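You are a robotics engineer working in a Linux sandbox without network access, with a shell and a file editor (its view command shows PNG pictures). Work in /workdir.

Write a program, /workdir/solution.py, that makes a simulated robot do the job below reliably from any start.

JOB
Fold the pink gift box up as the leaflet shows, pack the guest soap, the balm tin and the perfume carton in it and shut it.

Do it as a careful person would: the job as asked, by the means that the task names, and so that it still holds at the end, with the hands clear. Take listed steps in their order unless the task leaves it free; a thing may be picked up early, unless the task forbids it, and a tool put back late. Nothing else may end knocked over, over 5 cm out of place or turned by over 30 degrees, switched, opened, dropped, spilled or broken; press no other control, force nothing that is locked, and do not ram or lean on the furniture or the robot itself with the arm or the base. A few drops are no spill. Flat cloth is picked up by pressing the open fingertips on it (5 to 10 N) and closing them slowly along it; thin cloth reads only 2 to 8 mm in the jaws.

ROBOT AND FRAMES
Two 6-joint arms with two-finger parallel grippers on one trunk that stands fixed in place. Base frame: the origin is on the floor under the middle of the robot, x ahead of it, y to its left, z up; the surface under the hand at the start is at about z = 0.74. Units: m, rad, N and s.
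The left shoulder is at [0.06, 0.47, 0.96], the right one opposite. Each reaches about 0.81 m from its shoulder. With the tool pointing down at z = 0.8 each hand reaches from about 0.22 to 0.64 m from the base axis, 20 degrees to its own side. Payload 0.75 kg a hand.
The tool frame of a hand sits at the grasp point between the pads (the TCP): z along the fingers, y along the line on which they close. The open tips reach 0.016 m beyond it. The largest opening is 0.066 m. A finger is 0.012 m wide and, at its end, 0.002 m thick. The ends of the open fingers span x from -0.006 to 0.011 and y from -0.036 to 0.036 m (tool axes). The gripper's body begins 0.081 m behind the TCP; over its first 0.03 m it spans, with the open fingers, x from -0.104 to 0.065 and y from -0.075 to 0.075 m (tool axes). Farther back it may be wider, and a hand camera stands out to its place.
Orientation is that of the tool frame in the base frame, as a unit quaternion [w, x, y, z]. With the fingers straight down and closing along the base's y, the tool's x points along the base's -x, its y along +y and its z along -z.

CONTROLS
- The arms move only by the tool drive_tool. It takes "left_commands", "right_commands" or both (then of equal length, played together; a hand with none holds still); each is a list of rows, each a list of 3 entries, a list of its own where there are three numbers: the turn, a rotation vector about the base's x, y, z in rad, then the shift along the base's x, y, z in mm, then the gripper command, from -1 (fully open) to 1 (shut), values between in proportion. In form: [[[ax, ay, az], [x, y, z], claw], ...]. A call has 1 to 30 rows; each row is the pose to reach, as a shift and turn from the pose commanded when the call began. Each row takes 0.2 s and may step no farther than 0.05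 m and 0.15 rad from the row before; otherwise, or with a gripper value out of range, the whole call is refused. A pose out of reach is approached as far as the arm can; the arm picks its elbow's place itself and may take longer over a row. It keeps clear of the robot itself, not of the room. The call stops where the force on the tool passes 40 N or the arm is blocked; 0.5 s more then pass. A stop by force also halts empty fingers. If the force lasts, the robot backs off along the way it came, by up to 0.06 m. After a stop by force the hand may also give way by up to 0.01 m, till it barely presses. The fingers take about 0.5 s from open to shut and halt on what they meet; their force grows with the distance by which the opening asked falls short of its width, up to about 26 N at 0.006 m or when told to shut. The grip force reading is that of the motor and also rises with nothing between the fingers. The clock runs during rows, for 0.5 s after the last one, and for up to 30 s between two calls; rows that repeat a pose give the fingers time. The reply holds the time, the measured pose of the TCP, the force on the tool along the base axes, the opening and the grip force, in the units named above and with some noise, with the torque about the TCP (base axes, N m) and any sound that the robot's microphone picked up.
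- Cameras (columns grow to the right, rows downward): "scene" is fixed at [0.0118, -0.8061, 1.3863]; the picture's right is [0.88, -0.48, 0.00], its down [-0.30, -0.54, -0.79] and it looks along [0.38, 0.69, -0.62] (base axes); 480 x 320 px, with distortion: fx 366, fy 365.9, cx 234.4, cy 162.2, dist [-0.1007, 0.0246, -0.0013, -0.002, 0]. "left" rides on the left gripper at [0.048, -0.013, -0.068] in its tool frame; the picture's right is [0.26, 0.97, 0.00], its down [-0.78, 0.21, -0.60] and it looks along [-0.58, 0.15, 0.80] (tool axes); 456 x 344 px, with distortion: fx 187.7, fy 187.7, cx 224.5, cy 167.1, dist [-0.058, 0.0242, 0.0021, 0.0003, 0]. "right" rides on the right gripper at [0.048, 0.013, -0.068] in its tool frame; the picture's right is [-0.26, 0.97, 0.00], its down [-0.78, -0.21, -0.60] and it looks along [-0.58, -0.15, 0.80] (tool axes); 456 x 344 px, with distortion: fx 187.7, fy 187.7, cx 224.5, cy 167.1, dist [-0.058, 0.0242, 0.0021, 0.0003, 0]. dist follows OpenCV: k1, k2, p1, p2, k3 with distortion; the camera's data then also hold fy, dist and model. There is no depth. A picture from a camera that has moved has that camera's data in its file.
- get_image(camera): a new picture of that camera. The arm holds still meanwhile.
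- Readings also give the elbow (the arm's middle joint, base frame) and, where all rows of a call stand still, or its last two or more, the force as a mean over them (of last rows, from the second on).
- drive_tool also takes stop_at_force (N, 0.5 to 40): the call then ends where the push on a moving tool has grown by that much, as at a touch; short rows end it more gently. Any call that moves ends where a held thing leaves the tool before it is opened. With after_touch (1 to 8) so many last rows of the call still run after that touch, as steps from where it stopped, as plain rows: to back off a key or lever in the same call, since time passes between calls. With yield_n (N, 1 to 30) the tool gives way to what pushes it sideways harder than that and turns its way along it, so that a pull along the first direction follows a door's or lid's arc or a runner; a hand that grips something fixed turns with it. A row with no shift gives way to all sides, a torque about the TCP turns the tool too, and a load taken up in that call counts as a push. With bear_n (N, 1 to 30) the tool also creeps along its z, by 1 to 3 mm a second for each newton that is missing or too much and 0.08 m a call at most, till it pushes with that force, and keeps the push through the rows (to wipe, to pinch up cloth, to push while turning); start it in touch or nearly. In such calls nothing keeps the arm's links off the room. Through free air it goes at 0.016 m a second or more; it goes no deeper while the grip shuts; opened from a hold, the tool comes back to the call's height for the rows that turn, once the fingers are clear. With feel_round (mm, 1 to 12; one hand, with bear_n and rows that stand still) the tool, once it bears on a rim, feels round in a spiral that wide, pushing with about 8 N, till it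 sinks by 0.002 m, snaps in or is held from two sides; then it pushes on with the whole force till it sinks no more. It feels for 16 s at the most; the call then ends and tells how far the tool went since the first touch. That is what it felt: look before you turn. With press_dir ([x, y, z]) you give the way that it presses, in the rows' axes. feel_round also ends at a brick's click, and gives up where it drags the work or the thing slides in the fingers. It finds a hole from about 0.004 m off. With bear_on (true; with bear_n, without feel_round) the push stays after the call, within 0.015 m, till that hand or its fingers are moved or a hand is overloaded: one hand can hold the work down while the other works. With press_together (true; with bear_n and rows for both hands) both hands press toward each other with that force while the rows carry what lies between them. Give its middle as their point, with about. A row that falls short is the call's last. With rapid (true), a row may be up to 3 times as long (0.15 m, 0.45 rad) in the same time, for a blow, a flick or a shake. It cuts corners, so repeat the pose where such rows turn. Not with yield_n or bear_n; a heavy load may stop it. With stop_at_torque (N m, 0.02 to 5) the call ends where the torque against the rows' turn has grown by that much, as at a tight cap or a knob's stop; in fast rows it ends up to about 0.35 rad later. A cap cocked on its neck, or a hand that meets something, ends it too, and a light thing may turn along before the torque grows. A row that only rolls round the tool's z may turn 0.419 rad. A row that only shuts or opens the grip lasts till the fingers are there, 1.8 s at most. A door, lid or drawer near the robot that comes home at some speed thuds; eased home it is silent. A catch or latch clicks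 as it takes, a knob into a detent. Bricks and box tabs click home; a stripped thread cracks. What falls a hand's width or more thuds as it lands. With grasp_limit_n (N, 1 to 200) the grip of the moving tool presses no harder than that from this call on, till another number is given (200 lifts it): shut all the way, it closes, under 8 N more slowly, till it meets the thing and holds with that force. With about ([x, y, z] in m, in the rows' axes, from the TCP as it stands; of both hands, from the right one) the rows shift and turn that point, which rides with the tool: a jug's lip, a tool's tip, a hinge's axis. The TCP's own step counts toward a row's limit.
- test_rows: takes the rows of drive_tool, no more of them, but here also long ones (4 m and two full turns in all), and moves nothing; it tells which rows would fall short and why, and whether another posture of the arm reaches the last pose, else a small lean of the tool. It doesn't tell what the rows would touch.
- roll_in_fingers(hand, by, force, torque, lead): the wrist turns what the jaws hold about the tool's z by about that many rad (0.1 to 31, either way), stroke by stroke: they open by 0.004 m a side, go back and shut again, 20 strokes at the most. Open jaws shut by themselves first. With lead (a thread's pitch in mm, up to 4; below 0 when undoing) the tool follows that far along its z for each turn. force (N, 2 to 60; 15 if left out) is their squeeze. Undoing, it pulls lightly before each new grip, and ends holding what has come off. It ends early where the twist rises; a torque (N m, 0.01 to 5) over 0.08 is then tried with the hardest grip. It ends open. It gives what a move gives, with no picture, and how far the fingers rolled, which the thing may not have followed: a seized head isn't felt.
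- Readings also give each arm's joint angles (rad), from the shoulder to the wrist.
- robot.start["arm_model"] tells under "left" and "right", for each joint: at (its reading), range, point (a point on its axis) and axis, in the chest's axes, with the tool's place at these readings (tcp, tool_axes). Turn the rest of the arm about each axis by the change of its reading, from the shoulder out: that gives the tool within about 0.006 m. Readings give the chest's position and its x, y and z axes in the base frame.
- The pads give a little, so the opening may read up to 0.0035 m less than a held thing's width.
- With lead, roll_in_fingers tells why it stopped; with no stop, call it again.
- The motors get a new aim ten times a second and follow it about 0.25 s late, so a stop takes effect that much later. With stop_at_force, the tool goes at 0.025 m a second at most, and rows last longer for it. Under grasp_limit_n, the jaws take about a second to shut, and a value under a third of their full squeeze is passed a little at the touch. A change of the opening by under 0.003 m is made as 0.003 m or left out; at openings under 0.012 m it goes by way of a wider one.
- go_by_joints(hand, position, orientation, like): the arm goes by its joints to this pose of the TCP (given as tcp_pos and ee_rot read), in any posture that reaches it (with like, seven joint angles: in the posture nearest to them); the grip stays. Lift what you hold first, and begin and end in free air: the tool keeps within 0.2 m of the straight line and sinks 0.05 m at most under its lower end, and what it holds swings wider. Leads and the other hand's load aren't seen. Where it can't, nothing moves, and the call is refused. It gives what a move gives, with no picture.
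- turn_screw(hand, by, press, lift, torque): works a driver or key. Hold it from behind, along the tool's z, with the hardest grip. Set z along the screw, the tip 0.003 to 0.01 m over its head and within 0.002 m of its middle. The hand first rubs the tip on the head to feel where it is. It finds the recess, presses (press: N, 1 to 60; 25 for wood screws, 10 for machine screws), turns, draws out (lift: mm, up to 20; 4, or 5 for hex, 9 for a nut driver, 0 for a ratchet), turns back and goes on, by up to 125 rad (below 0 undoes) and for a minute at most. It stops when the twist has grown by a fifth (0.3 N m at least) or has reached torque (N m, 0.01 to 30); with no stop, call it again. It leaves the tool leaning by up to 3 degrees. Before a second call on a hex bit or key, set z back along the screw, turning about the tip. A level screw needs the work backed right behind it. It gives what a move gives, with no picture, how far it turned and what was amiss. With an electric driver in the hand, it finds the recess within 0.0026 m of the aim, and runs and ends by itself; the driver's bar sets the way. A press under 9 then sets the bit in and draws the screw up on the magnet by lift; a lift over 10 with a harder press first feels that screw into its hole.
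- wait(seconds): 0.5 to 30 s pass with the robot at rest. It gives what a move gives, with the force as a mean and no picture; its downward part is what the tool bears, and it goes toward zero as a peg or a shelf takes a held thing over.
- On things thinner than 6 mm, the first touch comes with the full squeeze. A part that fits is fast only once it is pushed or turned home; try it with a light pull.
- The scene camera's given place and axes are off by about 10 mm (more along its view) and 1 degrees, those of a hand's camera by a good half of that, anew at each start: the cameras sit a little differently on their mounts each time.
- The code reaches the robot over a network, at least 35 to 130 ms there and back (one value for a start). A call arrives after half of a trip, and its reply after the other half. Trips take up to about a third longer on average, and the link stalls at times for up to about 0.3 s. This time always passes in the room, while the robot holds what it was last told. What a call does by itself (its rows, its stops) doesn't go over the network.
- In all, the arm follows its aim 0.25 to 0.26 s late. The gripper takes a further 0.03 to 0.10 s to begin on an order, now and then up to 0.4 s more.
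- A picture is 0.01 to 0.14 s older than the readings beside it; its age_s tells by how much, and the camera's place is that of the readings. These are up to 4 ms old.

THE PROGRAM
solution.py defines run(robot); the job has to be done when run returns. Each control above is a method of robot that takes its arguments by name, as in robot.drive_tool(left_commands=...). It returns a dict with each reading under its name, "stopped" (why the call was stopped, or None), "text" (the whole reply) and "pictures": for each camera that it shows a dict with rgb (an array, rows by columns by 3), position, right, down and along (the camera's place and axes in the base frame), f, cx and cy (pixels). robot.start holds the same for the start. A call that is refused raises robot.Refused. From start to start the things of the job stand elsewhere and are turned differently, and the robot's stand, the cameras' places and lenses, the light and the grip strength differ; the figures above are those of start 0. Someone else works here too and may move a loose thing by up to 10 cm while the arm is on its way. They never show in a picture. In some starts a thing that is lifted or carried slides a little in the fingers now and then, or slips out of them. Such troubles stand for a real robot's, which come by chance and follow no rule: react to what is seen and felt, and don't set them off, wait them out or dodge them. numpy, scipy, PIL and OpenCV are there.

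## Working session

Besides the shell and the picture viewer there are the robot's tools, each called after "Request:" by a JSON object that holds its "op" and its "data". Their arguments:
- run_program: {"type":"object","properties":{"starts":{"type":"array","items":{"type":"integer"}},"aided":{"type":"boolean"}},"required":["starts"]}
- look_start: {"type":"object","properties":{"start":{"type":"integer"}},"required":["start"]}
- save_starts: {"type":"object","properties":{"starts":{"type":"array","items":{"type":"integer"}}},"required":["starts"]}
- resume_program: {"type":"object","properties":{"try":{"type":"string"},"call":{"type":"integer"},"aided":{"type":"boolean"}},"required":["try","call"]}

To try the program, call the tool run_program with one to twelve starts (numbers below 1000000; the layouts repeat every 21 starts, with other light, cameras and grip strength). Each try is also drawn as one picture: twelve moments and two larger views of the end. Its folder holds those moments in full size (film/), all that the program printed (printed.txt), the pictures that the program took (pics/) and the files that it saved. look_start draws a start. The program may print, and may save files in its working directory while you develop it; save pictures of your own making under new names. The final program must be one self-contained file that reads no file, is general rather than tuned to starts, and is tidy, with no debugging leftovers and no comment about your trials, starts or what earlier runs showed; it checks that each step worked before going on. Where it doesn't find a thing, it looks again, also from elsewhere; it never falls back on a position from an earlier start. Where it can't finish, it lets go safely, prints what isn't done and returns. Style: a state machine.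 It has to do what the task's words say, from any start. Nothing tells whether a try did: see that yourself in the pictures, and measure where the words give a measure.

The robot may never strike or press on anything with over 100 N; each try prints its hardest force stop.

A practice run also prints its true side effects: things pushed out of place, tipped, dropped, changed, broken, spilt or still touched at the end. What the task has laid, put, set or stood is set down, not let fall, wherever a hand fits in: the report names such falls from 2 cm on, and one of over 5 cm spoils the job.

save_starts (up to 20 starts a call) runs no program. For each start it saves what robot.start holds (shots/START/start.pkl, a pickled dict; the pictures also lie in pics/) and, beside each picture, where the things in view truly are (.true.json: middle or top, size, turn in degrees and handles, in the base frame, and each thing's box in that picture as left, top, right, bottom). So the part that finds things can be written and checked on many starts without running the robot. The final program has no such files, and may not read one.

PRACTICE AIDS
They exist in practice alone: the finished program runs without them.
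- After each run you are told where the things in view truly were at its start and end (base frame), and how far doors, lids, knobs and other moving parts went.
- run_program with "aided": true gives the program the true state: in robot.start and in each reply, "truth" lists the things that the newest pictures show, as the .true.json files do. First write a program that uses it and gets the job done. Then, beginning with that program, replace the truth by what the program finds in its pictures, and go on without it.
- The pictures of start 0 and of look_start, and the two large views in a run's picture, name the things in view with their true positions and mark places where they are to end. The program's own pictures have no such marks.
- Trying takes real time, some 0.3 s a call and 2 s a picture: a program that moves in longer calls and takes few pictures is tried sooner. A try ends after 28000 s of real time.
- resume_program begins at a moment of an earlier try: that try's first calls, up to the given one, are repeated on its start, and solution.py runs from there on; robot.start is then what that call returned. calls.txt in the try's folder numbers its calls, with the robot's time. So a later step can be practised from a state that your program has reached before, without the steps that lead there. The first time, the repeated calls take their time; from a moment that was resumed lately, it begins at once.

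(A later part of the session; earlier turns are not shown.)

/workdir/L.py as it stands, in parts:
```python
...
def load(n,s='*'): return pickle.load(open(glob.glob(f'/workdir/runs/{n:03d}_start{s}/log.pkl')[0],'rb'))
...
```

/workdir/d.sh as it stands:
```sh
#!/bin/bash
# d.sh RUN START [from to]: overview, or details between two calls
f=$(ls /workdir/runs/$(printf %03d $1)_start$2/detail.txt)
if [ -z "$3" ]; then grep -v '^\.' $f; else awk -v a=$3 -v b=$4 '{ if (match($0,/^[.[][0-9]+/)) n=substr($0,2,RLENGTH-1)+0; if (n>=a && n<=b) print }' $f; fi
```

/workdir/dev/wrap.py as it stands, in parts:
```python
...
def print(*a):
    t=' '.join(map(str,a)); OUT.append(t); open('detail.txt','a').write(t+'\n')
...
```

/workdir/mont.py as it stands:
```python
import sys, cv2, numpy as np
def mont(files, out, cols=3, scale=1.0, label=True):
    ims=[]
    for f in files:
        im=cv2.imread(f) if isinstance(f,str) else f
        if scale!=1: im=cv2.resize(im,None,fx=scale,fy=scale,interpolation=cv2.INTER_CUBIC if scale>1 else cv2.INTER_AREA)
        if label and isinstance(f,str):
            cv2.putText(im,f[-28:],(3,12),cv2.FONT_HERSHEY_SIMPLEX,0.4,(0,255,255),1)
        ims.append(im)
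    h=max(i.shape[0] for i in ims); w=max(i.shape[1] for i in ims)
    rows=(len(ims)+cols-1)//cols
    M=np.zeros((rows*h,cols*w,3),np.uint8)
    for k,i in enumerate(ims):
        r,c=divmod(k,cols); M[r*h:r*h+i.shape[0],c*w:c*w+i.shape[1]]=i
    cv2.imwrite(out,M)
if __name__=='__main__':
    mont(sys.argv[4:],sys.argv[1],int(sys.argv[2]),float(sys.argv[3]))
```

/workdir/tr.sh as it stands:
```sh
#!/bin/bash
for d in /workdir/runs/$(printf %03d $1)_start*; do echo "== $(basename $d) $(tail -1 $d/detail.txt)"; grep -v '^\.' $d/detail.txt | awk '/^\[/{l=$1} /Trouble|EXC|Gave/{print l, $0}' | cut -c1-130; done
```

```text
truly, at the start (base frame, m): pink gift box middle [0.299, -0.116, 0.741], turned -103.0 degrees; guest soap middle [0.307, 0.126, 0.749], turned -177.0 degrees; pink gift box inside top [0.3, -0.116, 0.743], turned -103.0 degrees; balm tin middle [0.4, 0.122, 0.749], turned -118.0 degrees; perfume carton middle [0.282, -0.335, 0.75], turned 27.0 degrees; pink gift box left side middle [0.323, -0.011, 0.741], turned to 0.0 degrees (shut 90.0, open 0.0); pink gift box left back ear middle [0.398, -0.029, 0.741], turned to 0.0 degrees (shut 90.0, open 0.0); pink gift box left front ear middle [0.246, 0.007, 0.741], turned to -0.0 degrees (shut 90.0, open 0.0); pink gift box left lid wing middle [0.468, -0.056, 0.741], turned to 0.0 degrees (shut 90.0, open 0.0); pink gift box back wall middle [0.374, -0.133, 0.741], turned to -0.0 degrees (shut 90.0, open 0.0); pink gift box front wall middle [0.223, -0.098, 0.741], turned to -0.0 degrees (shut 90.0, open 0.0); pink gift box wall top middle [0.2, -0.092, 0.741], turned to -0.0 degrees (shut 90.0, open 0.0); pink gift box lid middle [0.444, -0.15, 0.741], turned to -0.0 degrees (shut 90.0, open 0.0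); pink gift box inner wall middle [0.177, -0.087, 0.741], turned to 0.0 degrees (shut 90.0, open 0.0); pink gift box right side middle [0.274, -0.22, 0.741], turned to 0.0 degrees (shut 90.0, open 0.0); pink gift box right back ear middle [0.349, -0.237, 0.741], turned to 0.0 degrees (shut 90.0, open 0.0)
truly, at the end (base frame, m): pink gift box inside top [0.382, -0.001, 0.743], turned 0.0 degrees; gift box leaflet middle [0.613, -0.259, 0.873], turned -113.0 degrees; pink gift box wall top middle [0.381, -0.056, 0.782], turned to 95.0 degrees (shut 90.0, open 0.0); pink gift box front wall middle [0.381, -0.059, 0.762], turned to 89.3 degrees (shut 90.0, open 0.0); pink gift box inner wall middle [0.381, -0.052, 0.762], turned to 84.0 degrees (shut 90.0, open 0.0); pink gift box back wall middle [0.382, 0.055, 0.762], turned to 87.2 degrees (shut 90.0, open 0.0)
truly, parts that move: pink gift box left side turns from 90 (shut) to 0 (open) degrees: 0 at the start, 0 to 137.6 on the way, 89.8 at the end; pink gift box left back ear turns from 90 (shut) to 0 (open) degrees: 0 at the start, -4.8 to 172 on the way, 89.3 at the end; pink gift box left front ear turns from 90 (shut) to 0 (open) degrees: -0 at the start, -4.8 to 143.4 on the way, 89.5 at the end; pink gift box left lid wing turns from 90 (shut) to 0 (open) degrees: 0 at the start, 0 to 172 on the way, 90.8 at the end; pink gift box back wall turns from 90 (shut) to 0 (open) degrees: -0 at the start, -0.8 to 91 on the way, 87.2 at the end; pink gift box front wall turns from 90 (shut) to 0 (open) degrees: -0 at the start, -0.1 to 90.5 on the way, 89.3 at the end; pink gift box wall top turns from 90 (shut) to 0 (open) degrees: -0 at the start, -0 to 136.5 on the way, 95 at the end; pink gift box lid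 turns from 90 (shut) to 0 (open) degrees: -0 at the start, -0.5 to 96.5 on the way, 96.4 at the end
The box is folded, packed and shut.
calls 525 pics 159 cpu 49 clock 1176.2

start 13: the program ran to its end; ended at 1357 s after 585 calls; force stops 0; side effects: none; picture: runs/058_start13/film.png
truly, at the start (base frame, m): pink gift box middle [0.314, -0.008, 0.741], turned -85.0 degrees; guest soap middle [0.447, 0.28, 0.749], turned -50.0 degrees; pink gift box inside top [0.316, -0.008, 0.743], turned -85.0 degrees; balm tin middle [0.615, 0.125, 0.749], turned 126.0 degrees; perfume carton middle [0.336, -0.278, 0.75], turned -123.0 degrees; pink gift box right side middle [0.323, -0.114, 0.741], turned to 0.0 degrees (shut 90.0, open 0.0); pink gift box right back ear middle [0.399, -0.108, 0.741], turned to 0.0 degrees (shut 90.0, open 0.0); pink gift box right front ear middle [0.245, -0.121, 0.741], turned to -0.0 degrees (shut 90.0, open 0.0); pink gift box left side middle [0.305, 0.099, 0.741], turned to 0.0 degrees (shut 90.0, open 0.0); pink gift box right lid wing middle [0.473, -0.091, 0.741], turned to 0.0 degrees (shut 90.0, open 0.0); pink gift box back wall middle [0.391, -0.001, 0.741], turned to -0.0 degrees (shut 90.0, open 0.0); pink gift box left back ear middle [0.381, 0.105, 0.741], turned to 0.0 degrees (shut 90.0, open 0.0); pink gift box front wall middle [0.237, -0.014, 0.741], turned to -0.0 degrees (shut 90.0, open 0.0); pink gift box wall top middle [0.213, -0.016, 0.741], turned to -0.0 degrees (shut 90.0, open 0.0); pink gift box left front ear middle [0.226, 0.092, 0.741], turned to -0.0 degrees (shut 90.0, open 0.0); pink gift box inner wall middle [0.19, -0.018, 0.741], turned to -0.0 degrees (shut 90.0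, open 0.0)
truly, at the end (base frame, m): pink gift box inside top [0.411, -0.019, 0.743], turned -1.0 degrees; pink gift box wall top middle [0.41, -0.074, 0.782], turned to 94.9 degrees (shut 90.0, open 0.0); pink gift box front wall middle [0.41, -0.077, 0.762], turned to 89.3 degrees (shut 90.0, open 0.0); pink gift box inner wall middle [0.41, -0.07, 0.762], turned to 84.1 degrees (shut 90.0, open 0.0); pink gift box left side middle [0.324, -0.019, 0.762], turned to 89.8 degrees (shut 90.0, open 0.0); pink gift box left lid wing middle [0.329, -0.013, 0.765], turned to 91.7 degrees (shut 90.0, open 0.0); pink gift box back wall middle [0.412, 0.037, 0.762], turned to 87.2 degrees (shut 90.0, open 0.0); pink gift box lid middle [0.411, -0.013, 0.78], turned to 95.8 degrees (shut 90.0, open 0.0)
truly, parts that move: pink gift box right side turns from 90 (shut) to 0 (open) degrees: 0 at the start, 0 to 139.4 on the way, 89.8 at the end; pink gift box right back ear turns from 90 (shut) to 0 (open) degrees: 0 at the start, -7.4 to 172 on the way, 89.6 at the end; pink gift box right front ear turns from 90 (shut) to 0 (open) degrees: -0 at the start, -7.4 to 148.8 on the way, 89.5 at the end; pink gift box left side turns from 90 (shut) to 0 (open) degrees: 0 at the start, 0 to 137.5 on the way, 89.8 at the end; pink gift box right lid wing turns from 90 (shut) to 0 (open) degrees: 0 at the start, 0 to 172 on the way, 91.5 at the end; pink gift box back wall turns from 90 (shut) to 0 (open) degrees: -0 at the start, -0.6 to 91 on the way, 87.2 at the end; pink gift box left back ear turns from 90 (shut) to 0 (open) degrees: 0 at the start, -4.5 to 172 on the way, 89.9 at the end; pink gift box front wall turns from 90 (shut) to 0 (open) degrees: -0 at the start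, -0.1 to 90.6 on the way, 89.3 at the end
The box is folded, packed and shut.
calls 586 pics 166 cpu 52 clock 1357.0

start 15: the program did not end by itself; ended at 223 s after 115 calls; force stops 0; side effects: none; picture: runs/058_start15/film.png
truly, at the start (base frame, m): pink gift box middle [0.321, 0.021, 0.741], turned -122.0 degrees; guest soap middle [0.553, 0.141, 0.749], turned 117.0 degrees; pink gift box inside top [0.323, 0.02, 0.743], turned -122.0 degrees; balm tin middle [0.454, 0.204, 0.749], turned -22.0 degrees; perfume carton middle [0.463, -0.25, 0.75], turned -110.0 degrees; pink gift box left front ear middle [0.311, 0.154, 0.741], turned to -0.0 degrees (shut 90.0, open 0.0); pink gift box right back ear middle [0.33, -0.11, 0.741], turned to 0.0 degrees (shut 90.0, open 0.0); pink gift box left side middle [0.378, 0.112, 0.741], turned to 0.0 degrees (shut 90.0, open 0.0); pink gift box right side middle [0.265, -0.07, 0.741], turned to 0.0 degrees (shut 90.0, open 0.0); pink gift box back wall middle [0.387, -0.019, 0.741], turned to -0.0 degrees (shut 90.0, open 0.0); pink gift box right lid wing middle [0.4, -0.141, 0.741], turned to 0.0 degrees (shut 90.0, open 0.0); pink gift box lid middle [0.448, -0.057, 0.741], turned to -0.0 degrees (shut 90.0, open 0.0); pink gift box left back ear middle [0.443, 0.072, 0.741], turned to 0.0 degrees (shut 90.0, open 0.0); pink gift box right front ear middle [0.198, -0.028, 0.741], turned to -0.0 degrees (shut 90.0, open 0.0); pink gift box front wall middle [0.256, 0.062, 0.741], turned to -0.0 degrees (shut 90.0, open 0.0); pink gift box wall top middle [0.235, 0.075, 0.741], turned to -0.0 degrees (shut 90.0, open 0.0)
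truly, at the end (base frame, m): pink gift box middle [0.392, 0.027, 0.742], turned -95.0 degrees; guest soap middle [0.624, 0.242, 0.749], turned 89.0 degrees; pink gift box inside top [0.394, 0.027, 0.743], turned -95.0 degrees; balm tin middle [0.524, 0.32, 0.749], turned -4.0 degrees; perfume carton middle [0.523, -0.286, 0.75], turned -46.0 degrees; pink gift box right back ear middle [0.458, -0.086, 0.742], turned to 0.0 degrees (shut 90.0, open 0.0); pink gift box left side middle [0.402, 0.134, 0.742], turned to 0.1 degrees (shut 90.0, open 0.0); pink gift box left back ear middle [0.478, 0.126, 0.742], turned to 0.1 degrees (shut 90.0, open 0.0); pink gift box right side middle [0.382, -0.08, 0.742], turned to 0.0 degrees (shut 90.0, open 0.0); pink gift box right lid wing middle [0.534, -0.083, 0.742], turned to 0.1 degrees (shut 90.0, open 0.0); pink gift box back wall middle [0.469, 0.02, 0.742], turned to 0.0 degrees (shut 90.0, open 0.0); pink gift box left front ear middle [0.324, 0.141, 0.742], turned to 0.0 degrees (shut 90.0, open 0.0); pink gift box left lid wing middle [0.552, 0.109, 0.742], turned to 0.1 degrees (shut 90.0, open 0.0); pink gift box lid middle [0.541, 0.013, 0.742], turned to -0.0 degrees (shut 90.0, open 0.0); pink gift box front wall middle [0.315, 0.034, 0.742], turned to 0.0 degrees (shut 90.0, open 0.0); pink gift box right front ear middle [0.304, -0.072, 0.742], turned to 0.0 degrees (shut 90.0, open 0.0)
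truly, parts that move: pink gift box left front ear turns from 90 (shut) to 0 (open) degrees: -0 at the start, -0 to -0 on the way, 0 at the end; pink gift box right back ear turns from 90 (shut) to 0 (open) degrees: 0 at the start, 0 to 0 on the way, 0 at the end; pink gift box left side turns from 90 (shut) to 0 (open) degrees: 0 at the start, 0 to 0.1 on the way, 0.1 at the end; pink gift box right side turns from 90 (shut) to 0 (open) degrees: 0 at the start, 0 to 0 on the way, 0 at the end; pink gift box back wall turns from 90 (shut) to 0 (open) degrees: -0 at the start, -0 to -0 on the way, 0 at the end; pink gift box right lid wing turns from 90 (shut) to 0 (open) degrees: 0 at the start, 0 to 0.1 on the way, 0.1 at the end; pink gift box lid turns from 90 (shut) to 0 (open) degrees: -0 at the start, -0 to -0 on the way, -0 at the end; pink gift box left back ear turns from 90 (shut) to 0 (open) degrees: 0 at the start, 0 to 0.1 on the way, 0.1 at the end

start 18: the program ran to its end; ended at 868 s after 366 calls; force stops 0; side effects: none; picture: runs/058_start18/film.png
truly, at the start (base frame, m): pink gift box middle [0.41, -0.023, 0.741], turned -156.0 degrees; guest soap middle [0.56, 0.323, 0.749], turned -13.0 degrees; pink gift box inside top [0.411, -0.025, 0.743], turned -156.0 degrees; balm tin middle [0.47, 0.217, 0.749], turned -72.0 degrees; perfume carton middle [0.404, -0.303, 0.75], turned -45.0 degrees; pink gift box right side middle [0.312, -0.067, 0.741], turned to 0.0 degrees (shut 90.0, open 0.0); pink gift box right back ear middle [0.344, -0.136, 0.741], turned to 0.0 degrees (shut 90.0, open 0.0); pink gift box back wall middle [0.442, -0.094, 0.741], turned to -0.0 degrees (shut 90.0, open 0.0); pink gift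 box right front ear middle [0.281, 0.005, 0.741], turned to -0.0 degrees (shut 90.0, open 0.0); pink gift box right lid wing middle [0.384, -0.201, 0.741], turned to 0.0 degrees (shut 90.0, open 0.0); pink gift box front wall middle [0.379, 0.048, 0.741], turned to -0.0 degrees (shut 90.0, open 0.0); pink gift box lid middle [0.471, -0.159, 0.741], turned to -0.0 degrees (shut 90.0, open 0.0); pink gift box wall top middle [0.369, 0.069, 0.741], turned to -0.0 degrees (shut 90.0, open 0.0); pink gift box inner wall middle [0.359, 0.091, 0.741], turned to 0.0 degrees (shut 90.0, open 0.0); pink gift box left side middle [0.508, 0.021, 0.741], turned to 0.0 degrees (shut 90.0, open 0.0); pink gift box left back ear middle [0.539, -0.049, 0.741], turned to 0.0 degrees (shut 90.0, open 0.0)
truly, at the end (base frame, m): pink gift box middle [0.341, -0.006, 0.741], turned -92.0 degrees; guest soap middle [0.56, 0.323, 0.749], turned -13.0 degrees; pink gift box inside top [0.342, -0.006, 0.743], turned -92.0 degrees; balm tin middle [0.562, 0.443, 0.749], turned -37.0 degrees; perfume carton middle [0.41, -0.321, 0.75], turned -135.0 degrees; pink gift box right side middle [0.337, -0.093, 0.762], turned to 88.3 degrees (shut 90.0, open 0.0); pink gift box left side middle [0.344, 0.081, 0.762], turned to 88.5 degrees (shut 90.0, open 0.0); pink gift box right back ear middle [0.397, -0.073, 0.763], turned to 74.8 degrees (shut 90.0, open 0.0); pink gift box left back ear middle [0.404, 0.056, 0.762], turned to 71.8 degrees (shut 90.0, open 0.0); pink gift box wall top middle [0.287, -0.004, 0.783], turned to 81.7 degrees (shut 90.0, open 0.0); pink gift box right lid wing middle [0.488, -0.109, 0.742], turned to 0.1 degrees (shut 90.0, open 0.0)
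truly, parts that move: pink gift box right side turns from 90 (shut) to 0 (open) degrees: 0 at the start, 0 to 137.6 on the way, 88.3 at the end; pink gift box right back ear turns from 90 (shut) to 0 (open) degrees: 0 at the start, -4.4 to 144.8 on the way, 74.8 at the end; pink gift box back wall turns from 90 (shut) to 0 (open) degrees: -0 at the start, -0.4 to 3.7 on the way, 0.1 at the end; pink gift box right front ear turns from 90 (shut) to 0 (open) degrees: -0 at the start, -4.4 to 146.7 on the way, 89.8 at the end; pink gift box right lid wing turns from 90 (shut) to 0 (open) degrees: 0 at the start, 0 to 0.1 on the way, 0.1 at the end; pink gift box front wall turns from 90 (shut) to 0 (open) degrees: -0 at the start, -0.1 to 89.8 on the way, 89.3 at the end; pink gift box lid turns from 90 (shut) to 0 (open) degrees: -0 at the start, -0.1 to 1.5 on the way, -0.1 at the end; pink gift box wall top turns from 90 (shut) to 0 (open) degrees: -0 at the start, -0 to 135.3 on the way, 81.7 at the end
Gave up: 6 tries failed at: creasing the back ears. Not done: folding the box, packing the guest soap, packing the perfume carton, packing the balm tin, shutting the lid.
calls 367 pics 114 cpu 49 clock 868.4

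start 20: the program ran to its end; ended at 1059 s after 468 calls; force stops 0; side effects: none; picture: runs/058_start20/film.png
truly, at the start (base frame, m): pink gift box middle [0.437, 0.001, 0.741], turned 76.0 degrees; guest soap middle [0.348, 0.232, 0.749], turned -121.0 degrees; pink gift box inside top [0.435, 0.001, 0.743], turned 76.0 degrees; balm tin middle [0.57, 0.226, 0.749], turned -61.0 degrees; perfume carton middle [0.319, -0.139, 0.75], turned 73.0 degrees; pink gift box left lid wing middle [0.266, -0.056, 0.741], turned to 0.0 degrees (shut 90.0, open 0.0); pink gift box left back ear middle [0.336, -0.084, 0.741], turned to 0.0 degrees (shut 90.0, open 0.0); pink gift box right back ear middle [0.389, 0.123, 0.741], turned to 0.0 degrees (shut 90.0, open 0.0); pink gift box right side middle [0.463, 0.104, 0.741], turned to 0.0 degrees (shut 90.0, open 0.0); pink gift box lid middle [0.292, 0.038, 0.741], turned to -0.0 degrees (shut 90.0, open 0.0); pink gift box right lid wing middle [0.314, 0.132, 0.741], turned to 0.0 degrees (shut 90.0, open 0.0); pink gift box back wall middle [0.362, 0.02, 0.741], turned to -0.0 degrees (shut 90.0, open 0.0); pink gift box left side middle [0.41, -0.103, 0.741], turned to 0.0 degrees (shut 90.0, open 0.0); pink gift box lid flap middle [0.227, 0.054, 0.741], turned to -0.0 degrees (shut 90.0, open 0.0); pink gift box right front ear middle [0.54, 0.085, 0.741], turned to -0.0 degrees (shut 90.0, open 0.0); pink gift box left front ear middle [0.487, -0.123, 0.741], turned to -0.0 degrees (shut 90.0, open 0.0)
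truly, at the end (base frame, m): pink gift box inside top [0.393, -0.021, 0.743], turned -2.0 degrees; pink gift box wall top middle [0.391, -0.076, 0.782], turned to 95.1 degrees (shut 90.0, open 0.0); pink gift box front wall middle [0.39, -0.08, 0.762], turned to 89.3 degrees (shut 90.0, open 0.0); pink gift box inner wall middle [0.391, -0.073, 0.762], turned to 83.9 degrees (shut 90.0, open 0.0); pink gift box left side middle [0.306, -0.02, 0.762], turned to 89.8 degrees (shut 90.0, open 0.0); pink gift box back wall middle [0.395, 0.035, 0.762], turned to 87.2 degrees (shut 90.0, open 0.0); pink gift box left lid wing middle [0.311, -0.014, 0.764], turned to 91.1 degrees (shut 90.0, open 0.0); pink gift box lid middle [0.393, -0.016, 0.779], turned to 96.4 degrees (shut 90.0, open 0.0)
truly, parts that move: pink gift box left lid wing turns from 90 (shut) to 0 (open) degrees: 0 at the start, 0 to 172 on the way, 91.1 at the end; pink gift box left back ear turns from 90 (shut) to 0 (open) degrees: 0 at the start, -6.6 to 172 on the way, 89.3 at the end; pink gift box right back ear turns from 90 (shut) to 0 (open) degrees: 0 at the start, -5.2 to 172 on the way, 89.3 at the end; pink gift box right side turns from 90 (shut) to 0 (open) degrees: 0 at the start, 0 to 138 on the way, 90.1 at the end; pink gift box lid turns from 90 (shut) to 0 (open) degrees: -0 at the start, -0.4 to 96.4 on the way, 96.4 at the end; pink gift box right lid wing turns from 90 (shut) to 0 (open) degrees: 0 at the start, 0 to 172 on the way, 91.8 at the end; pink gift box back wall turns from 90 (shut) to 0 (open) degrees: -0 at the start, -0.7 to 90.8 on the way, 87.2 at the end; pink gift box left side turns from 90 (shut) to 0 (open) degrees: 0 at the start, 0 to 138.8 on the way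, 89.8 at the end
The box is folded, packed and shut.
calls 469 pics 141 cpu 47 clock 1059.3

start 27: the program ran to its end; ended at 1175 s after 518 calls; force stops 1, the hardest at 43 N; side effects: none; picture: runs/058_start27/film.png
truly, at the start (base frame, m): pink gift box middle [0.341, -0.109, 0.741], turned -76.0 degrees; guest soap middle [0.434, 0.21, 0.749], turned -133.0 degrees; pink gift box inside top [0.342, -0.109, 0.743], turned -76.0 degrees; balm tin middle [0.296, 0.112, 0.749], turned -87.0 degrees; perfume carton middle [0.32, -0.297, 0.75], turned -170.0 degrees; pink gift box right back ear middle [0.441, -0.195, 0.741], turned to 0.0 degrees (shut 90.0, open 0.0); pink gift box right side middle [0.366, -0.213, 0.741], turned to 0.0 degrees (shut 90.0, open 0.0); pink gift box left back ear middle [0.39, 0.013, 0.741], turned to 0.0 degrees (shut 90.0, open 0.0); pink gift box left side middle [0.315, -0.005, 0.741], turned to 0.0 degrees (shut 90.0, open 0.0); pink gift box right front ear middle [0.29, -0.232, 0.741], turned to -0.0 degrees (shut 90.0, open 0.0); pink gift box right lid wing middle [0.511, -0.167, 0.741], turned to 0.0 degrees (shut 90.0, open 0.0); pink gift box left lid wing middle [0.465, 0.021, 0.741], turned to 0.0 degrees (shut 90.0, open 0.0); pink gift box left front ear middle [0.239, -0.024, 0.741], turned to -0.0 degrees (shut 90.0, open 0.0); pink gift box back wall middle [0.416, -0.091, 0.741], turned to -0.0 degrees (shut 90.0, open 0.0); gift box leaflet middle [0.705, -0.141, 0.873], turned -94.0 degrees; pink gift box lid middle [0.486, -0.073, 0.741], turned to -0.0 degrees (shut 90.0, open 0.0)
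truly, at the end (base frame, m): pink gift box inside top [0.382, -0.039, 0.743], turned -2.0 degrees; pink gift box wall top middle [0.38, -0.094, 0.782], turned to 95.1 degrees (shut 90.0, open 0.0); pink gift box front wall middle [0.38, -0.097, 0.762], turned to 89.3 degrees (shut 90.0, open 0.0); pink gift box inner wall middle [0.381, -0.09, 0.762], turned to 83.9 degrees (shut 90.0, open 0.0); pink gift box lid flap middle [0.381, -0.086, 0.76], turned to 83.2 degrees (shut 90.0, open 0.0); pink gift box left side middle [0.296, -0.038, 0.762], turned to 90.1 degrees (shut 90.0, open 0.0); pink gift box left lid wing middle [0.301, -0.033, 0.765], turned to 93.2 degrees (shut 90.0, open 0.0); pink gift box lid middle [0.382, -0.033, 0.779], turned to 96.2 degrees (shut 90.0, open 0.0)
truly, parts that move: pink gift box right back ear turns from 90 (shut) to 0 (open) degrees: 0 at the start, -5.8 to 172 on the way, 89.5 at the end; pink gift box right side turns from 90 (shut) to 0 (open) degrees: 0 at the start, 0 to 138.4 on the way, 89.9 at the end; pink gift box left back ear turns from 90 (shut) to 0 (open) degrees: 0 at the start, -9.6 to 172 on the way, 89.3 at the end; pink gift box left side turns from 90 (shut) to 0 (open) degrees: 0 at the start, 0 to 140.1 on the way, 90.1 at the end; pink gift box right front ear turns from 90 (shut) to 0 (open) degrees: -0 at the start, -5.8 to 145.1 on the way, 89.5 at the end; pink gift box right lid wing turns from 90 (shut) to 0 (open) degrees: 0 at the start, 0 to 172 on the way, 89.9 at the end; pink gift box left lid wing turns from 90 (shut) to 0 (open) degrees: 0 at the start, 0 to 172 on the way, 93.2 at the end; pink gift box left front ear turns from 90 (shut) to 0 (open) degrees: -0 at the start, -9.7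 to 149.6 on the way, 89.5 at the end
The box is folded, packed and shut.
calls 519 pics 156 cpu 49 clock 1175.4
```

```bash
cd /workdir; nproc; free -g; cat /sys/fs/cgroup/memory.max /sys/fs/cgroup/memory.events /sys/fs/cgroup/cpu.max 2>/dev/null; for s in 7 10 15; do echo == $s; ls -la runs/058_start$s | head -12; tail -5 runs/058_start$s/printed.txt; tail -4 runs/058_start$s/detail.txt | cut -c1-200; tail -2 runs/058_start$s/calls.txt | cut -c1-200; done
```

```text
2
               total        used        free      shared  buff/cache   available
Mem:               3           0           3           0           0           3
Swap:              0           0           0
== 7
total 1500
drwxr-xr-x  4 agent agent    4096 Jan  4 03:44 .
drwxr-xr-x 91 agent agent    4096 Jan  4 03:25 ..
-rw-r--r--  1 agent agent    6252 Jan  1  1970 calls.txt
-rw-r--r--  1 agent agent   16417 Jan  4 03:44 detail.txt
drwxr-xr-x  2 agent agent    4096 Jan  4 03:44 film
-rw-r--r--  1 agent agent 1377968 Jan  1  1970 film.png
drwxr-xr-x  2 agent agent   12288 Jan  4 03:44 pics
-rw-r--r--  1 agent agent       0 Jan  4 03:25 printed.txt
-rw-r--r--  1 agent agent   96887 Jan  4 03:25 solution.py
.281 rest:1363 r[-144.4 -342.7 306.6] e[-1. -1. 3.3] w65.8 l[-105.8 340.3 308. ] e[-1.5 1.6 4.4] w65.5 |
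  GIFT guest soap [488.6 285.2  78.5] [-8.4  0.2 -0.5]
  GIFT perfume carton [ 495.6 -297.4   90.2] [-9.4  3.6  1.2]
  GIFT balm tin [573.8 339.3  35. ] [-11.2   0.3  13. ]
282 638.0 s get_image
283 638.3 s get_image
== 10
total 1524
drwxr-xr-x  4 agent agent    4096 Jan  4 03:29 .
drwxr-xr-x 91 agent agent    4096 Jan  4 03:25 ..
-rw-r--r--  1 agent agent    1815 Jan  1  1970 calls.txt
-rw-r--r--  1 agent agent    4369 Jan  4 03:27 detail.txt
drwxr-xr-x  2 agent agent    4096 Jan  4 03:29 film
-rw-r--r--  1 agent agent 1431760 Jan  1  1970 film.png
drwxr-xr-x  2 agent agent    4096 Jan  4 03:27 pics
-rw-r--r--  1 agent agent       0 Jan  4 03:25 printed.txt
-rw-r--r--  1 agent agent   96887 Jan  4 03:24 solution.py
.83 look:1399 r[92.9 -52.9 174.7] e[-0.1 -0.1 1.2] w66.0 l[-95.3 -53.3 175.7] e[-0.2 0. 2.7] w65.5 |
  LOOK err[-2.5 -0.5  0.5] mis 0.001  |
[86] 150.2 sharpen
.86 rest:1363 l[-333.4 -84.5 308.4] e[-0.4 -1.2 4.3] w65.5 |
86 153.8 s drive_tool
87 156.8 s drive_tool
== 15
total 1420
drwxr-xr-x  4 agent agent    4096 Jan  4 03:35 .
drwxr-xr-x 91 agent agent    4096 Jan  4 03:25 ..
-rw-r--r--  1 agent agent    2452 Jan  1  1970 calls.txt
-rw-r--r--  1 agent agent    5941 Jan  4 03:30 detail.txt
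drwxr-xr-x  2 agent agent    4096 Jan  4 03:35 film
-rw-r--r--  1 agent agent 1324446 Jan  1  1970 film.png
drwxr-xr-x  2 agent agent    4096 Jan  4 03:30 pics
-rw-r--r--  1 agent agent       0 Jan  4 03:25 printed.txt
-rw-r--r--  1 agent agent   96887 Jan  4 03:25 solution.py
  LOOK err[-7.   0.7  0.7] mis 0.000  |
.113 drag:1594 r[78.1 47.4 43.2] e[0.1 -0.1 -0.8] w0.0 |
.114 drag:1594 l[-78.7 37. 44.8] e[0.2 -0.2 0.8] w0.0 |
.115 drag:1598 r[82.5 75.6 53.1] e[0. -0.7 -0.9] w0.0 l[-66. 27. 56.] e[0.3 1.6 2. ] w0.0 | @=(392,27,-95)
114 215.4 s drive_tool
115 223.1 s drive_tool
```

```bash
cd /workdir && ./tr.sh 58; for s in 2 18; do echo == $s; grep -E 'tuck|LOOK' runs/058_start$s/detail.txt | grep -A30 -m1 tuck | cut -c1-160; done
```

```text
== 058_start10 .86 rest:1363 l[-333.4 -84.5 308.4] e[-0.4 -1.2 4.3] w65.5 |
[32] Trouble at 'clear': the balm tin isn't in the fingers
== 058_start12 calls 525 pics 159 cpu 49 clock 1176.2
[318] Trouble at 'wings': the edge of the right wing slipped off the finger
[429] Trouble at 'pack': stopped in row 7 (left hand): the held thing left the tool; the commanded pose is now the measured one
== 058_start13 calls 586 pics 166 cpu 52 clock 1357.0
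[42] Trouble at 'clear': the guest soap isn't in the fingers
[307] Trouble at 'wings': the edge of the right wing slipped off the finger
[350] Trouble at 'wings': the edge of the left wing slipped off the finger
[364] Trouble at 'wings': the edge of the left wing slipped off the finger
[387] Trouble at 'wings': the edge of the left wing slipped off the finger
[402] Trouble at 'wings': the edge of the left wing slipped off the finger
== 058_start15 .115 drag:1598 r[82.5 75.6 53.1] e[0. -0.7 -0.9] w0.0 l[-66. 27. 56.] e[0.3 1.6 2. ] w0.0 | @=(392,27,-95)
[32] Trouble at 'clear': the guest soap isn't in the fingers
[44] Trouble at 'clear': the guest soap isn't in the fingers
[76] Trouble at 'clear': the balm tin isn't in the fingers
== 058_start18 calls 367 pics 114 cpu 49 clock 868.4
[363] Gave up: 6 tries failed at: creasing the back ears. Not done: folding the box, packing the guest soap, packing the perfume c
== 058_start2 calls 362 pics 112 cpu 47 clock 856.8
[358] Gave up: 6 tries failed at: creasing the back ears. Not done: folding the box, packing the guest soap, packing the perfume c
== 058_start20 calls 469 pics 141 cpu 47 clock 1059.3
== 058_start27 calls 519 pics 156 cpu 49 clock 1175.4
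[392] Trouble at 'flap': stopped in row 7 (left hand): the force on the tool passed its limit at 43 N (the readings are from after
== 058_start5 calls 499 pics 147 cpu 48 clock 1177.5
[374] Trouble at 'flap': stopped in row 8 (left hand): the force on the tool passed its limit at 44 N (the readings are from after
== 058_start6 calls 532 pics 158 cpu 50 clock 1245.9
[324] Trouble at 'wings': the edge of the right wing slipped off the finger
== 058_start7   GIFT balm tin [573.8 339.3  35. ] [-11.2   0.3  13. ]
[42] Trouble at 'clear': the balm tin isn't in the fingers
== 058_start9 calls 493 pics 147 cpu 47 clock 1102.9
== 2
[302] 671.4 tuck
.305 tuck:1847 r[78. 46. 68.8] e[0.6 -0.4 0.1] w66.0 |
   STOP stopped in row 8 (right hand): the held thing left the tool; the commanded pose is now the measured one ['tuck:1848', 'work:1343', 'go:1339', 'move:2033
.308 tuck:1848 r[83.8 32.9 24.8] e[-1.2 2. 1.1] w6.6 | @=(286,-4,-90) s+=92 be+=172
.309 tuck:1851 r[77.2 44.8 68.7] e[0.8 1.6 0. ] w53.9 | be+=101
  LOOK err[5.6 5.9 0.3] mis 0.001 be+ 73/101 |
[313] 706.4 tuck
.316 tuck:1847 l[-67.4 56. 91.7] e[10.1 9.5 22.7] w66.0 |
.317 tuck:1848 l[-74.1 41.2 45.6] e[10.8 10.3 21.7] w0.0 |
.318 tuck:1851 l[-65.3 52.8 90.2] e[11.1 9.6 21.2] w54.0 |
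  LOOK err[6.1 5.2 0.6] mis 0.000 be+ 90/94 |
[322] 734.5 tuck
.325 tuck:1847 l[-66.7 55.6 91.1] e[10.7 9.1 22.2] w66.0 |
.326 tuck:1848 l[-73.7 41.2 45.6] e[11.2 10.3 21.8] w0.0 |
.327 tuck:1851 l[-65.5 52. 90.2] e[10.9 8.8 21.2] w54.0 |
  LOOK err[5.7 5.8 0.3] mis 0.000 be- 80/74 |
[331] 763.0 tuck
.334 tuck:1847 l[-66.7 55.8 91.2] e[10.7 9.3 22.3] w66.0 |
.335 tuck:1848 l[-73.3 40. 45.6] e[11.6 9. 21.7] w0.0 |
.336 tuck:1851 l[-65.1 52.5 90.2] e[11.3 9.3 21.2] w54.0 |
  LOOK err[5.7 5.6 1. ] mis 0.000 be- 80/74 |
[340] 791.3 tuck
.343 tuck:1847 l[-66.3 55.6 91.2] e[11.2 9.1 22.3] w66.0 |
.344 tuck:1848 l[-73.1 40.3 45.4] e[11.8 9.4 21.6] w0.0 |
.345 tuck:1851 l[-65.2 52.3 90.2] e[11.2 9.1 21.2] w54.0 |
  LOOK err[5.7 4.9 0.7] mis 0.000 be+ 90/85 be- 80/74 |
[349] 819.0 tuck
.352 tuck:1847 l[-66.2 55. 91.2] e[11.3 8.5 22.2] w66.0 |
.353 tuck:1848 l[-72.9 40.7 45.6] e[12.1 9.8 21.7] w0.0 |
.354 tuck:1851 l[-64.6 52.5 90.7] e[11.8 9.3 21.7] w54.0 |
  LOOK err[5.5 6.1 1.1] mis 0.000 be+ 90/84 be- 80/74 |
== 18
[300] 673.6 tuck
.303 tuck:1847 r[70.2 46.7 80.4] e[-7.3 0.2 10.9] w65.7 |
.304 tuck:1848 r[77.8 29.4 34.9] e[-7.1 -1.6 10.5] w0.0 | @=(347,-2,-89) s+=92
.305 tuck:1851 r[66.7 39.7 80.5] e[-9.7 -3.5 11.1] w53.3 | @=(343,-6,-91) s+=88
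  LOOK err[-4.9 -0.8 -0.7] mis 0.000  |
[309] 701.9 tuck
.312 tuck:1847 r[69.2 47.2 81.5] e[-8.3 0.7 12.1] w65.9 |
.313 tuck:1848 r[77.5 30.7 35. ] e[-7.5 -0.2 10.6] w0.0 | @=(344,-5,-91) s+=91
.314 tuck:1851 r[67.2 42.5 80.5] e[-9.2 -0.7 11.1] w54.0 | @=(341,-9,-93) s+=88
  LOOK err[-5.4 -0.5 -0.4] mis 0.000 be+ 80/75 |
[318] 729.6 tuck
.321 tuck:1847 r[69.1 45.8 81.3] e[-8.3 -0.7 11.8] w65.9 |
.322 tuck:1848 r[76.9 29.5 35.1] e[-8.1 -1.4 10.8] w0.0 | s+=92
.323 tuck:1851 r[68. 41.8 80.1] e[-8.4 -1.4 10.7] w54.0 | @=(338,-12,-95) s+=88
  LOOK err[-5.7  0.   0. ] mis 0.000 be+ 80/75 |
[327] 756.9 tuck
.330 tuck:1847 r[69.5 45.6 80.6] e[-7.9 -0.9 11.2] w65.9 |
.331 tuck:1848 r[76.9 29.9 34.6] e[-8.1 -1. 10.3] w0.0 | @=(338,-12,-94) s+=92
.332 tuck:1851 r[66.3 41. 79.6] e[-10.1 -2.2 10.1] w53.2 | @=(336,-15,-96) s+=88
  LOOK err[-5.  -0.4 -0. ] mis 0.000 be+ 80/75 |
[336] 785.1 tuck
  LOOK err[-5.6 -0.9 -0.1] mis 0.000 be+ 80/75 |
[345] 802.2 tuck
.348 tuck:1847 r[70. 47. 80.5] e[-7.4 0.5 11. ] w65.9 |
.349 tuck:1848 r[78.5 30.1 34.7] e[-6.4 -0.8 10.3] w0.0 | @=(346,-1,-89) s+=91
.350 tuck:1851 r[67.1 41.3 79. ] e[-9.3 -1.9 9.6] w53.3 | @=(343,-4,-91) s+=88
  LOOK err[-5.  -0.2 -0.7] mis 0.000 be+ 80/75 |
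[354] 830.4 tuck
.357 tuck:1847 r[68.8 46.6 81.9] e[-8.6 0.1 12.5] w65.9 |
.358 tuck:1848 r[78.2 30.3 35.2] e[-6.7 -0.7 10.8] w0.0 | s+=90
.359 tuck:1851 r[68. 43.1 80.3] e[-8.4 -0. 10.9] w53.8 | @=(341,-6,-92) s+=88
```

```bash
cd /workdir; python3 - <<'EOF'
from L import *
for s,rng in((2,range(304,311)),(18,range(271,283))):
    L=load(58,s)
    for i in rng:
        l=L[i]; r=l['r']
        if 'left_tcp_pos' in r: print(i,l['tool'],[(k[0],len(v)) for k,v in l['k'].items() if 'commands' in k],r['clock'],'L',r['left_tcp_pos'],r['left_wrist_force'],'R',r['right_tcp_pos'],r['right_wrist_force'],r['right_width'],r['stopped'],[k for k in r if not k.startswith(('left_','right_','chest')) and k not in('clock','text','pictures','stopped','truth')])
EOF
./d.sh 58 18 270 290 | cut -c1-150
```

```text
304 drive_tool [('l', 10)] 677.9 L [0.3133, 0.0305, 0.7552] [-0.7, 2.2, 18.7] R [0.2307, -0.1102, 0.9256] [-4.4, -4.7, 0.2] 0.066 None ["left joints allow a turn about the tool's z of"]
305 drive_tool [('r', 23)] 683.2 L [0.3133, 0.0305, 0.7552] [-0.4, 1.2, 19.3] R [0.3348, -0.0921, 0.8254] [-6.3, -7.2, -0.2] 0.066 None ["right joints allow a turn about the tool's z of"]
306 drive_tool [('r', 22)] 685.8 L [0.3142, 0.0309, 0.7555] [-1.7, 2.0, 5.3] R [0.3292, -0.0896, 0.7806] [-1.4, -2.5, 0.8] 0.0408 stopped in row 8 (right hand): the held thing left the tool; the commanded pose is now the measured one ["right joints allow a turn about the tool's z of", 'stopped in row 8 (right hand)']
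307 go_by_joints [] 686.7 L [0.3142, 0.0309, 0.7555] [-1.3, 1.0, 3.6] R [0.3299, -0.0892, 0.7804] [6.4, 7.7, -4.1] 0.0409 None []
308 drive_tool [('r', 14)] 695.3 L [0.3148, 0.0312, 0.7557] [0.0, 0.5, 0.5] R [0.321, -0.0974, 0.7816] [6.1, 8.8, -0.4] 0.0066 None ["right joints allow a turn about the tool's z of"]
309 drive_tool [('r', 17)] 699.9 L [0.3146, 0.0311, 0.7557] [-0.7, 1.1, 0.9] R [0.3333, -0.0907, 0.8261] [0.0, 0.5, -4.9] 0.0539 None ["right joints allow a turn about the tool's z of"]
310 drive_tool [('r', 26), ('l', 26)] 706.4 L [0.2471, 0.091, 0.9531] [5.7, -6.8, -1.8] R [0.232, -0.109, 0.9294] [5.5, 5.2, -0.7] 0.0658 None ["left joints allow a turn about the tool's z of", "right joints allow a turn about the tool's z of"]
271 drive_tool [('r', 3)] 618.2 L [0.2841, 0.3497, 1.0607] [1.5, -1.2, -4.5] R [0.3959, -0.033, 0.772] [-4.2, -3.5, 6.3] 0.0328 None ["right joints allow a turn about the tool's z of"]
272 drive_tool [('r', 3)] 619.8 L [0.2841, 0.3497, 1.0607] [1.5, -0.4, -3.7] R [0.3969, -0.033, 0.768] [-5.2, -4.6, 6.6] 0.0286 None ["right joints allow a turn about the tool's z of"]
273 drive_tool [('r', 3)] 622.0 L [0.2838, 0.3499, 1.0607] [-3.2, 1.2, -2.2] R [0.3986, -0.0336, 0.7655] [3.7, 4.1, 0.7] 0.0209 stopped in row 3 (right hand): the held thing left the tool; the commanded pose is now the measured one ["right joints allow a turn about the tool's z of", 'stopped in row 3 (right hand)']
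274 go_by_joints [] 622.9 L [0.2838, 0.3499, 1.0607] [-1.4, 1.7, -1.8] R [0.3986, -0.0331, 0.7656] [3.9, 5.5, 0.4] 0.0207 stopped (right hand): the held thing left the tool; the commanded pose is now the measured one ['stopped (right hand)']
275 drive_tool [('r', 2)] 624.1 L [0.2838, 0.3499, 1.0607] [-1.0, 1.1, -2.6] R [0.3982, -0.0336, 0.7656] [8.1, 10.7, 5.3] 0.0207 None ["right joints allow a turn about the tool's z of"]
276 drive_tool [('r', 8)] 626.5 L [0.2838, 0.3499, 1.0607] [-1.3, 1.1, -1.5] R [0.4046, -0.0252, 0.7785] [-6.7, -9.8, 2.5] 0.0206 None ["right joints allow a turn about the tool's z of"]
277 drive_tool [('r', 6)] 628.6 L [0.2838, 0.3499, 1.0607] [-1.5, 0.3, -1.5] R [0.4034, -0.0269, 0.7685] [1.7, 3.2, 4.7] 0.026 None ["right joints allow a turn about the tool's z of"]
278 drive_tool [('r', 5)] 630.4 L [0.2838, 0.3499, 1.0607] [-2.0, 1.4, -2.5] R [0.4071, -0.022, 0.7751] [0.3, 0.6, -3.1] 0.019 None ["right joints allow a turn about the tool's z of"]
279 drive_tool [('r', 6)] 632.5 L [0.2838, 0.3499, 1.0607] [-2.3, 1.1, -1.6] R [0.4036, -0.0269, 0.7678] [2.0, 1.7, 5.0] 0.0263 None ["right joints allow a turn about the tool's z of"]
280 drive_tool [('r', 5)] 634.3 L [0.2838, 0.3499, 1.0607] [-0.9, 0.9, -1.5] R [0.406, -0.0256, 0.77] [0.2, 0.7, 0.2] 0.0172 None ["right joints allow a turn about the tool's z of"]
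281 drive_tool [('r', 6)] 637.2 L [0.2838, 0.3499, 1.0607] [-1.9, 1.7, -2.1] R [0.4006, -0.0305, 0.7618] [2.3, 3.9, 2.0] 0.0267 None ["right joints allow a turn about the tool's z of"]
282 drive_tool [('r', 5)] 639.9 L [0.2838, 0.3499, 1.0607] [-1.4, 0.7, -1.8] R [0.4054, -0.0238, 0.7719] [5.7, 9.1, -4.7] 0.0085 None ["right joints allow a turn about the tool's z of"]
.270 rest:1363 l[-113.1 341.1 310. ] e[-0.5 0.8 5.7] w65.9 |
.271 roll:1820 r[-3.9 -42.5 20. ] e[-6.4 0.4 -10.2] w32.8 | @=(403,13,2) front=88 top=98 inner=38 s-=90
.272 roll:1820 r[-3.6 -43.9 16.4] e[-6.1 0.7 -8.9] w28.6 | @=(404,8,2) inner=46
   STOP stopped in row 3 (right hand): the held thing left the tool; the commanded pose is now the measured one ['roll:1820', 'work:1343', 'go:1339', 
   STOP stopped (right hand): the held thing left the tool; the commanded pose is now the measured one ['work:1343', 'go:1339', 'move:2033', 'move:301
.274 roll:1820 r[-3.1 -47.5 12.2] e[-5.6 0. -9.6] w20.7 | @=(404,7,2) inner=61
.275 roll:1820 r[-3.6 -47.8 12.4] e[-6.1 2.5 -7. ] w20.7 |
.276 lock:1826 r[2.7 -41.3 25.1] e[0.2 8.7 11.8] w20.6 | @=(410,12,2) tilt=5 back=4 lid=2
.277 lock:1831 r[2. -43.2 15.3] e[-0.5 6.8 8.4] w26.0 | @=(410,9,2) tilt=0 inner=53 back=0 lid=0
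.278 lock:1832 r[6. -38.5 21.4] e[3.5 11.5 14.5] w19.0 | @=(414,17,2) tilt=2 top=92 inner=67
.279 lock:1831 r[1.6 -44. 13.6] e[-0.9 6. 6.7] w26.3 | @=(412,9,3) tilt=0 top=94 inner=57
.280 lock:1832 r[4.3 -42.7 16.4] e[1.8 7.3 9.5] w17.2 | @=(415,14,2) tilt=1 top=84 inner=81
.281 lock:1831 r[-1.9 -47.3 8.7] e[-4.4 2.7 1.8] w26.7 | @=(413,5,2) tilt=0 top=90 inner=64
.282 lock:1832 r[4.1 -40.2 18. ] e[1.6 9.8 11.2] w8.5 | @=(418,21,2) tilt=2 front=90 top=74 inner=106 s+=88 s-=88
.283 lock:1834 r[-2.1 -47.5 13.3] e[-4.6 2.5 0.9] w8.5 | @=(412,13,2) tilt=1
   heard click, click
.284 lock:1835 r[1.4 -43.3 98.8] e[-1.1 6.7 8.4] w30.0 | @=(414,13,2) tilt=0 top=82 inner=97
.285 look:1399 r[-74.4 -64.2 185.6] e[1.6 6.5 12.3] w65.7 l[-68.9 116.5 169.8] e[1.4 -0.7 -3.6] w65.9 |
  LOOK err[-6.7  0.1 -0. ] mis 0.000 front 90/89 top 92/82 inner 96/97 s+ 92/88 s- 83/88 |
[288] 647.2 front
[288] 647.2 advance
.288 rest:1363 r[-144.8 -343. 317.2] e[0.2 5.3 13.5] w65.7 l[-123.1 332.9 304.8] e[-0.4 0.1 0.4] w65.9 |
  GIFT guest soap [547.  318.8 -14.5] [-13.   -4.2  -1.5]
  GIFT perfume carton [ 398.6 -320.4   44.5] [-11.4   0.6  -0.5]
  GIFT balm tin None 
```

```bash
cd /workdir && for s in 6 12 13; do echo == $s; grep -B4 'slipped off' runs/058_start$s/detail.txt | grep -v Trouble | cut -c1-120; done; for s in 5 27; do echo == $s; grep -B5 'Trouble at .flap' runs/058_start$s/detail.txt | grep -v -e Trouble -e STOP| cut -c1-120; done; grep -c 'lever:1669' runs/058*/detail.txt | tr '\n' ' '
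```

```text
== 6
.326 lever:1667 r[96.9 158.3 6.7] e[-2.5 -0.5 2.7] w45.6 |
.327 lever:1669 r[97.6 158.8 5.5] e[1.8 -0. 1.2] w36.1 | @=(338,0,-89)
.328 lever:1676 r[87.9 154.9 5.8] e[-5.6 -3.9 -7.3] w0.0 | @=(336,-5,-90)
.329 lever:1679 r[103. 160.1 24. ] e[4. 1.3 -4. ] w45.5 | @=(339,1,-89)
== 12
.320 lever:1667 r[98.9 157.5 6.2] e[-0.5 -1.3 1.7] w45.7 |
.321 lever:1669 r[98.4 158.5 6.2] e[2.6 -0.3 1.4] w36.7 | @=(310,2,-89)
.322 lever:1676 r[90. 157.2 10.7] e[-4.2 -1.6 -3. ] w20.2 | @=(309,1,-89) w+=4
.323 lever:1679 r[103.6 158.7 25.9] e[3.8 -0.1 -2.7] w46.1 | @=(312,3,-90)
== 13
.314 lever:1669 r[95.9 160.6 4.3] e[4.1 1.8 0.7] w45.1 | @=(359,-5,-90)
.315 lever:1669 r[94.4 161. 4.1] e[2.6 2.2 0. ] w44.8 | @=(359,-4,-90)
.316 lever:1676 r[83.3 153.9 6.9] e[-5.5 -4.9 -8.4] w9.0 | @=(354,-10,-90)
.317 lever:1679 r[99. 159.3 22. ] e[3.2 0.5 -4.9] w53.4 | @=(360,-2,-90)
--
.352 lever:1667 l[-98.5 158.2 5.6] e[0.8 -0.6 1.6] w45.8 |
.353 lever:1669 l[-97.3 159.8 6.2] e[-1.5 1. 1.8] w37.4 | @=(366,1,-89)
.354 lever:1676 l[-88.9 157.9 8.6] e[4.5 -0.9 -4.9] w18.2 | @=(365,3,-89)
.355 lever:1679 l[-103.2 158.7 23.9] e[-4.4 -0.1 -4.5] w45.4 | @=(367,1,-89)
--
.366 lever:1667 l[-98.5 158.9 5.9] e[0.8 0.1 1.2] w45.1 |
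.367 lever:1669 l[-98.2 159.6 5.7] e[-2.3 0.9 0.7] w36.5 | @=(368,1,-88)
.368 lever:1676 l[-88.8 156.1 7.5] e[5.3 -2.7 -6.2] w8.3 | @=(365,6,-88)
.369 lever:1679 l[-102.9 159.8 23.8] e[-3.4 1. -4.7] w45.8 | @=(369,2,-88)
--
.390 lever:1669 l[-101. 160. 5.7] e[-5.2 1.3 0.8] w37.1 |
.391 lever:1669 l[-99.9 159.7 4.3] e[-4.1 0.9 -1. ] w35.5 |
.392 lever:1676 l[-91.5 157.8 8.3] e[4.4 -1. -4.4] w11.2 | @=(346,3,-89)
.393 lever:1679 l[-103.9 160.1 23.6] e[-2.5 1.3 -4.1] w46.1 | @=(349,-1,-90)
--
.404 lever:1667 l[-99. 157.9 4.9] e[0.3 -0.9 0.8] w45.4 |
.405 lever:1669 l[-97.1 159.1 4.7] e[-1.2 0.3 0.4] w37.4 | @=(350,0,-89)
.406 lever:1676 l[-88.6 158.4 9.4] e[4.8 -0.4 -3.4] w20.2 | @=(349,1,-89)
.407 lever:1679 l[-102.3 159.3 24.8] e[-3.4 0.5 -2.8] w45.4 | @=(350,0,-89)
== 5
.389 hovermis 0.000
.390 pin:1391 r[2.5 118.1 4.1] e[0. -1.9 -0.8] w0.0 |
.391 swing:1686 l[4.4 228.3 23.9] e[1.9 -1.1 -4.3] w40.5 |
.392 swing:1688 l[9.3 225.5 15.2] e[-0. -0. 0.] w40.0 |
== 27
.393 hovermis 0.000
.394 lever:1667 l[2.2 215.5 3.3] e[-0.3 -1.7 1.6] w45.5 |
.395 lever:1669 l[3.1 215.5 2.7] e[0.6 1.8 0.7] w38.5 | @=(398,-37,1)
.396 lever:1676 l[3.1 215.2 3.2] e[-0. 0. 0.] w38.1 |
runs/058_start10/detail.txt:0 runs/058_start12/detail.txt:14 runs/058_start13/detail.txt:22 runs/058_start15/detail.txt:0 runs/058_start18/detail.txt:7 runs/058_start2/detail.txt:6 runs/058_start20/detail.txt:12 runs/058_start27/detail.txt:14 runs/058_start5/detail.txt:15 runs/058_start6/detail.txt:15 runs/058_start7/detail.txt:6 runs/058_start9/detail.txt:16 
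```

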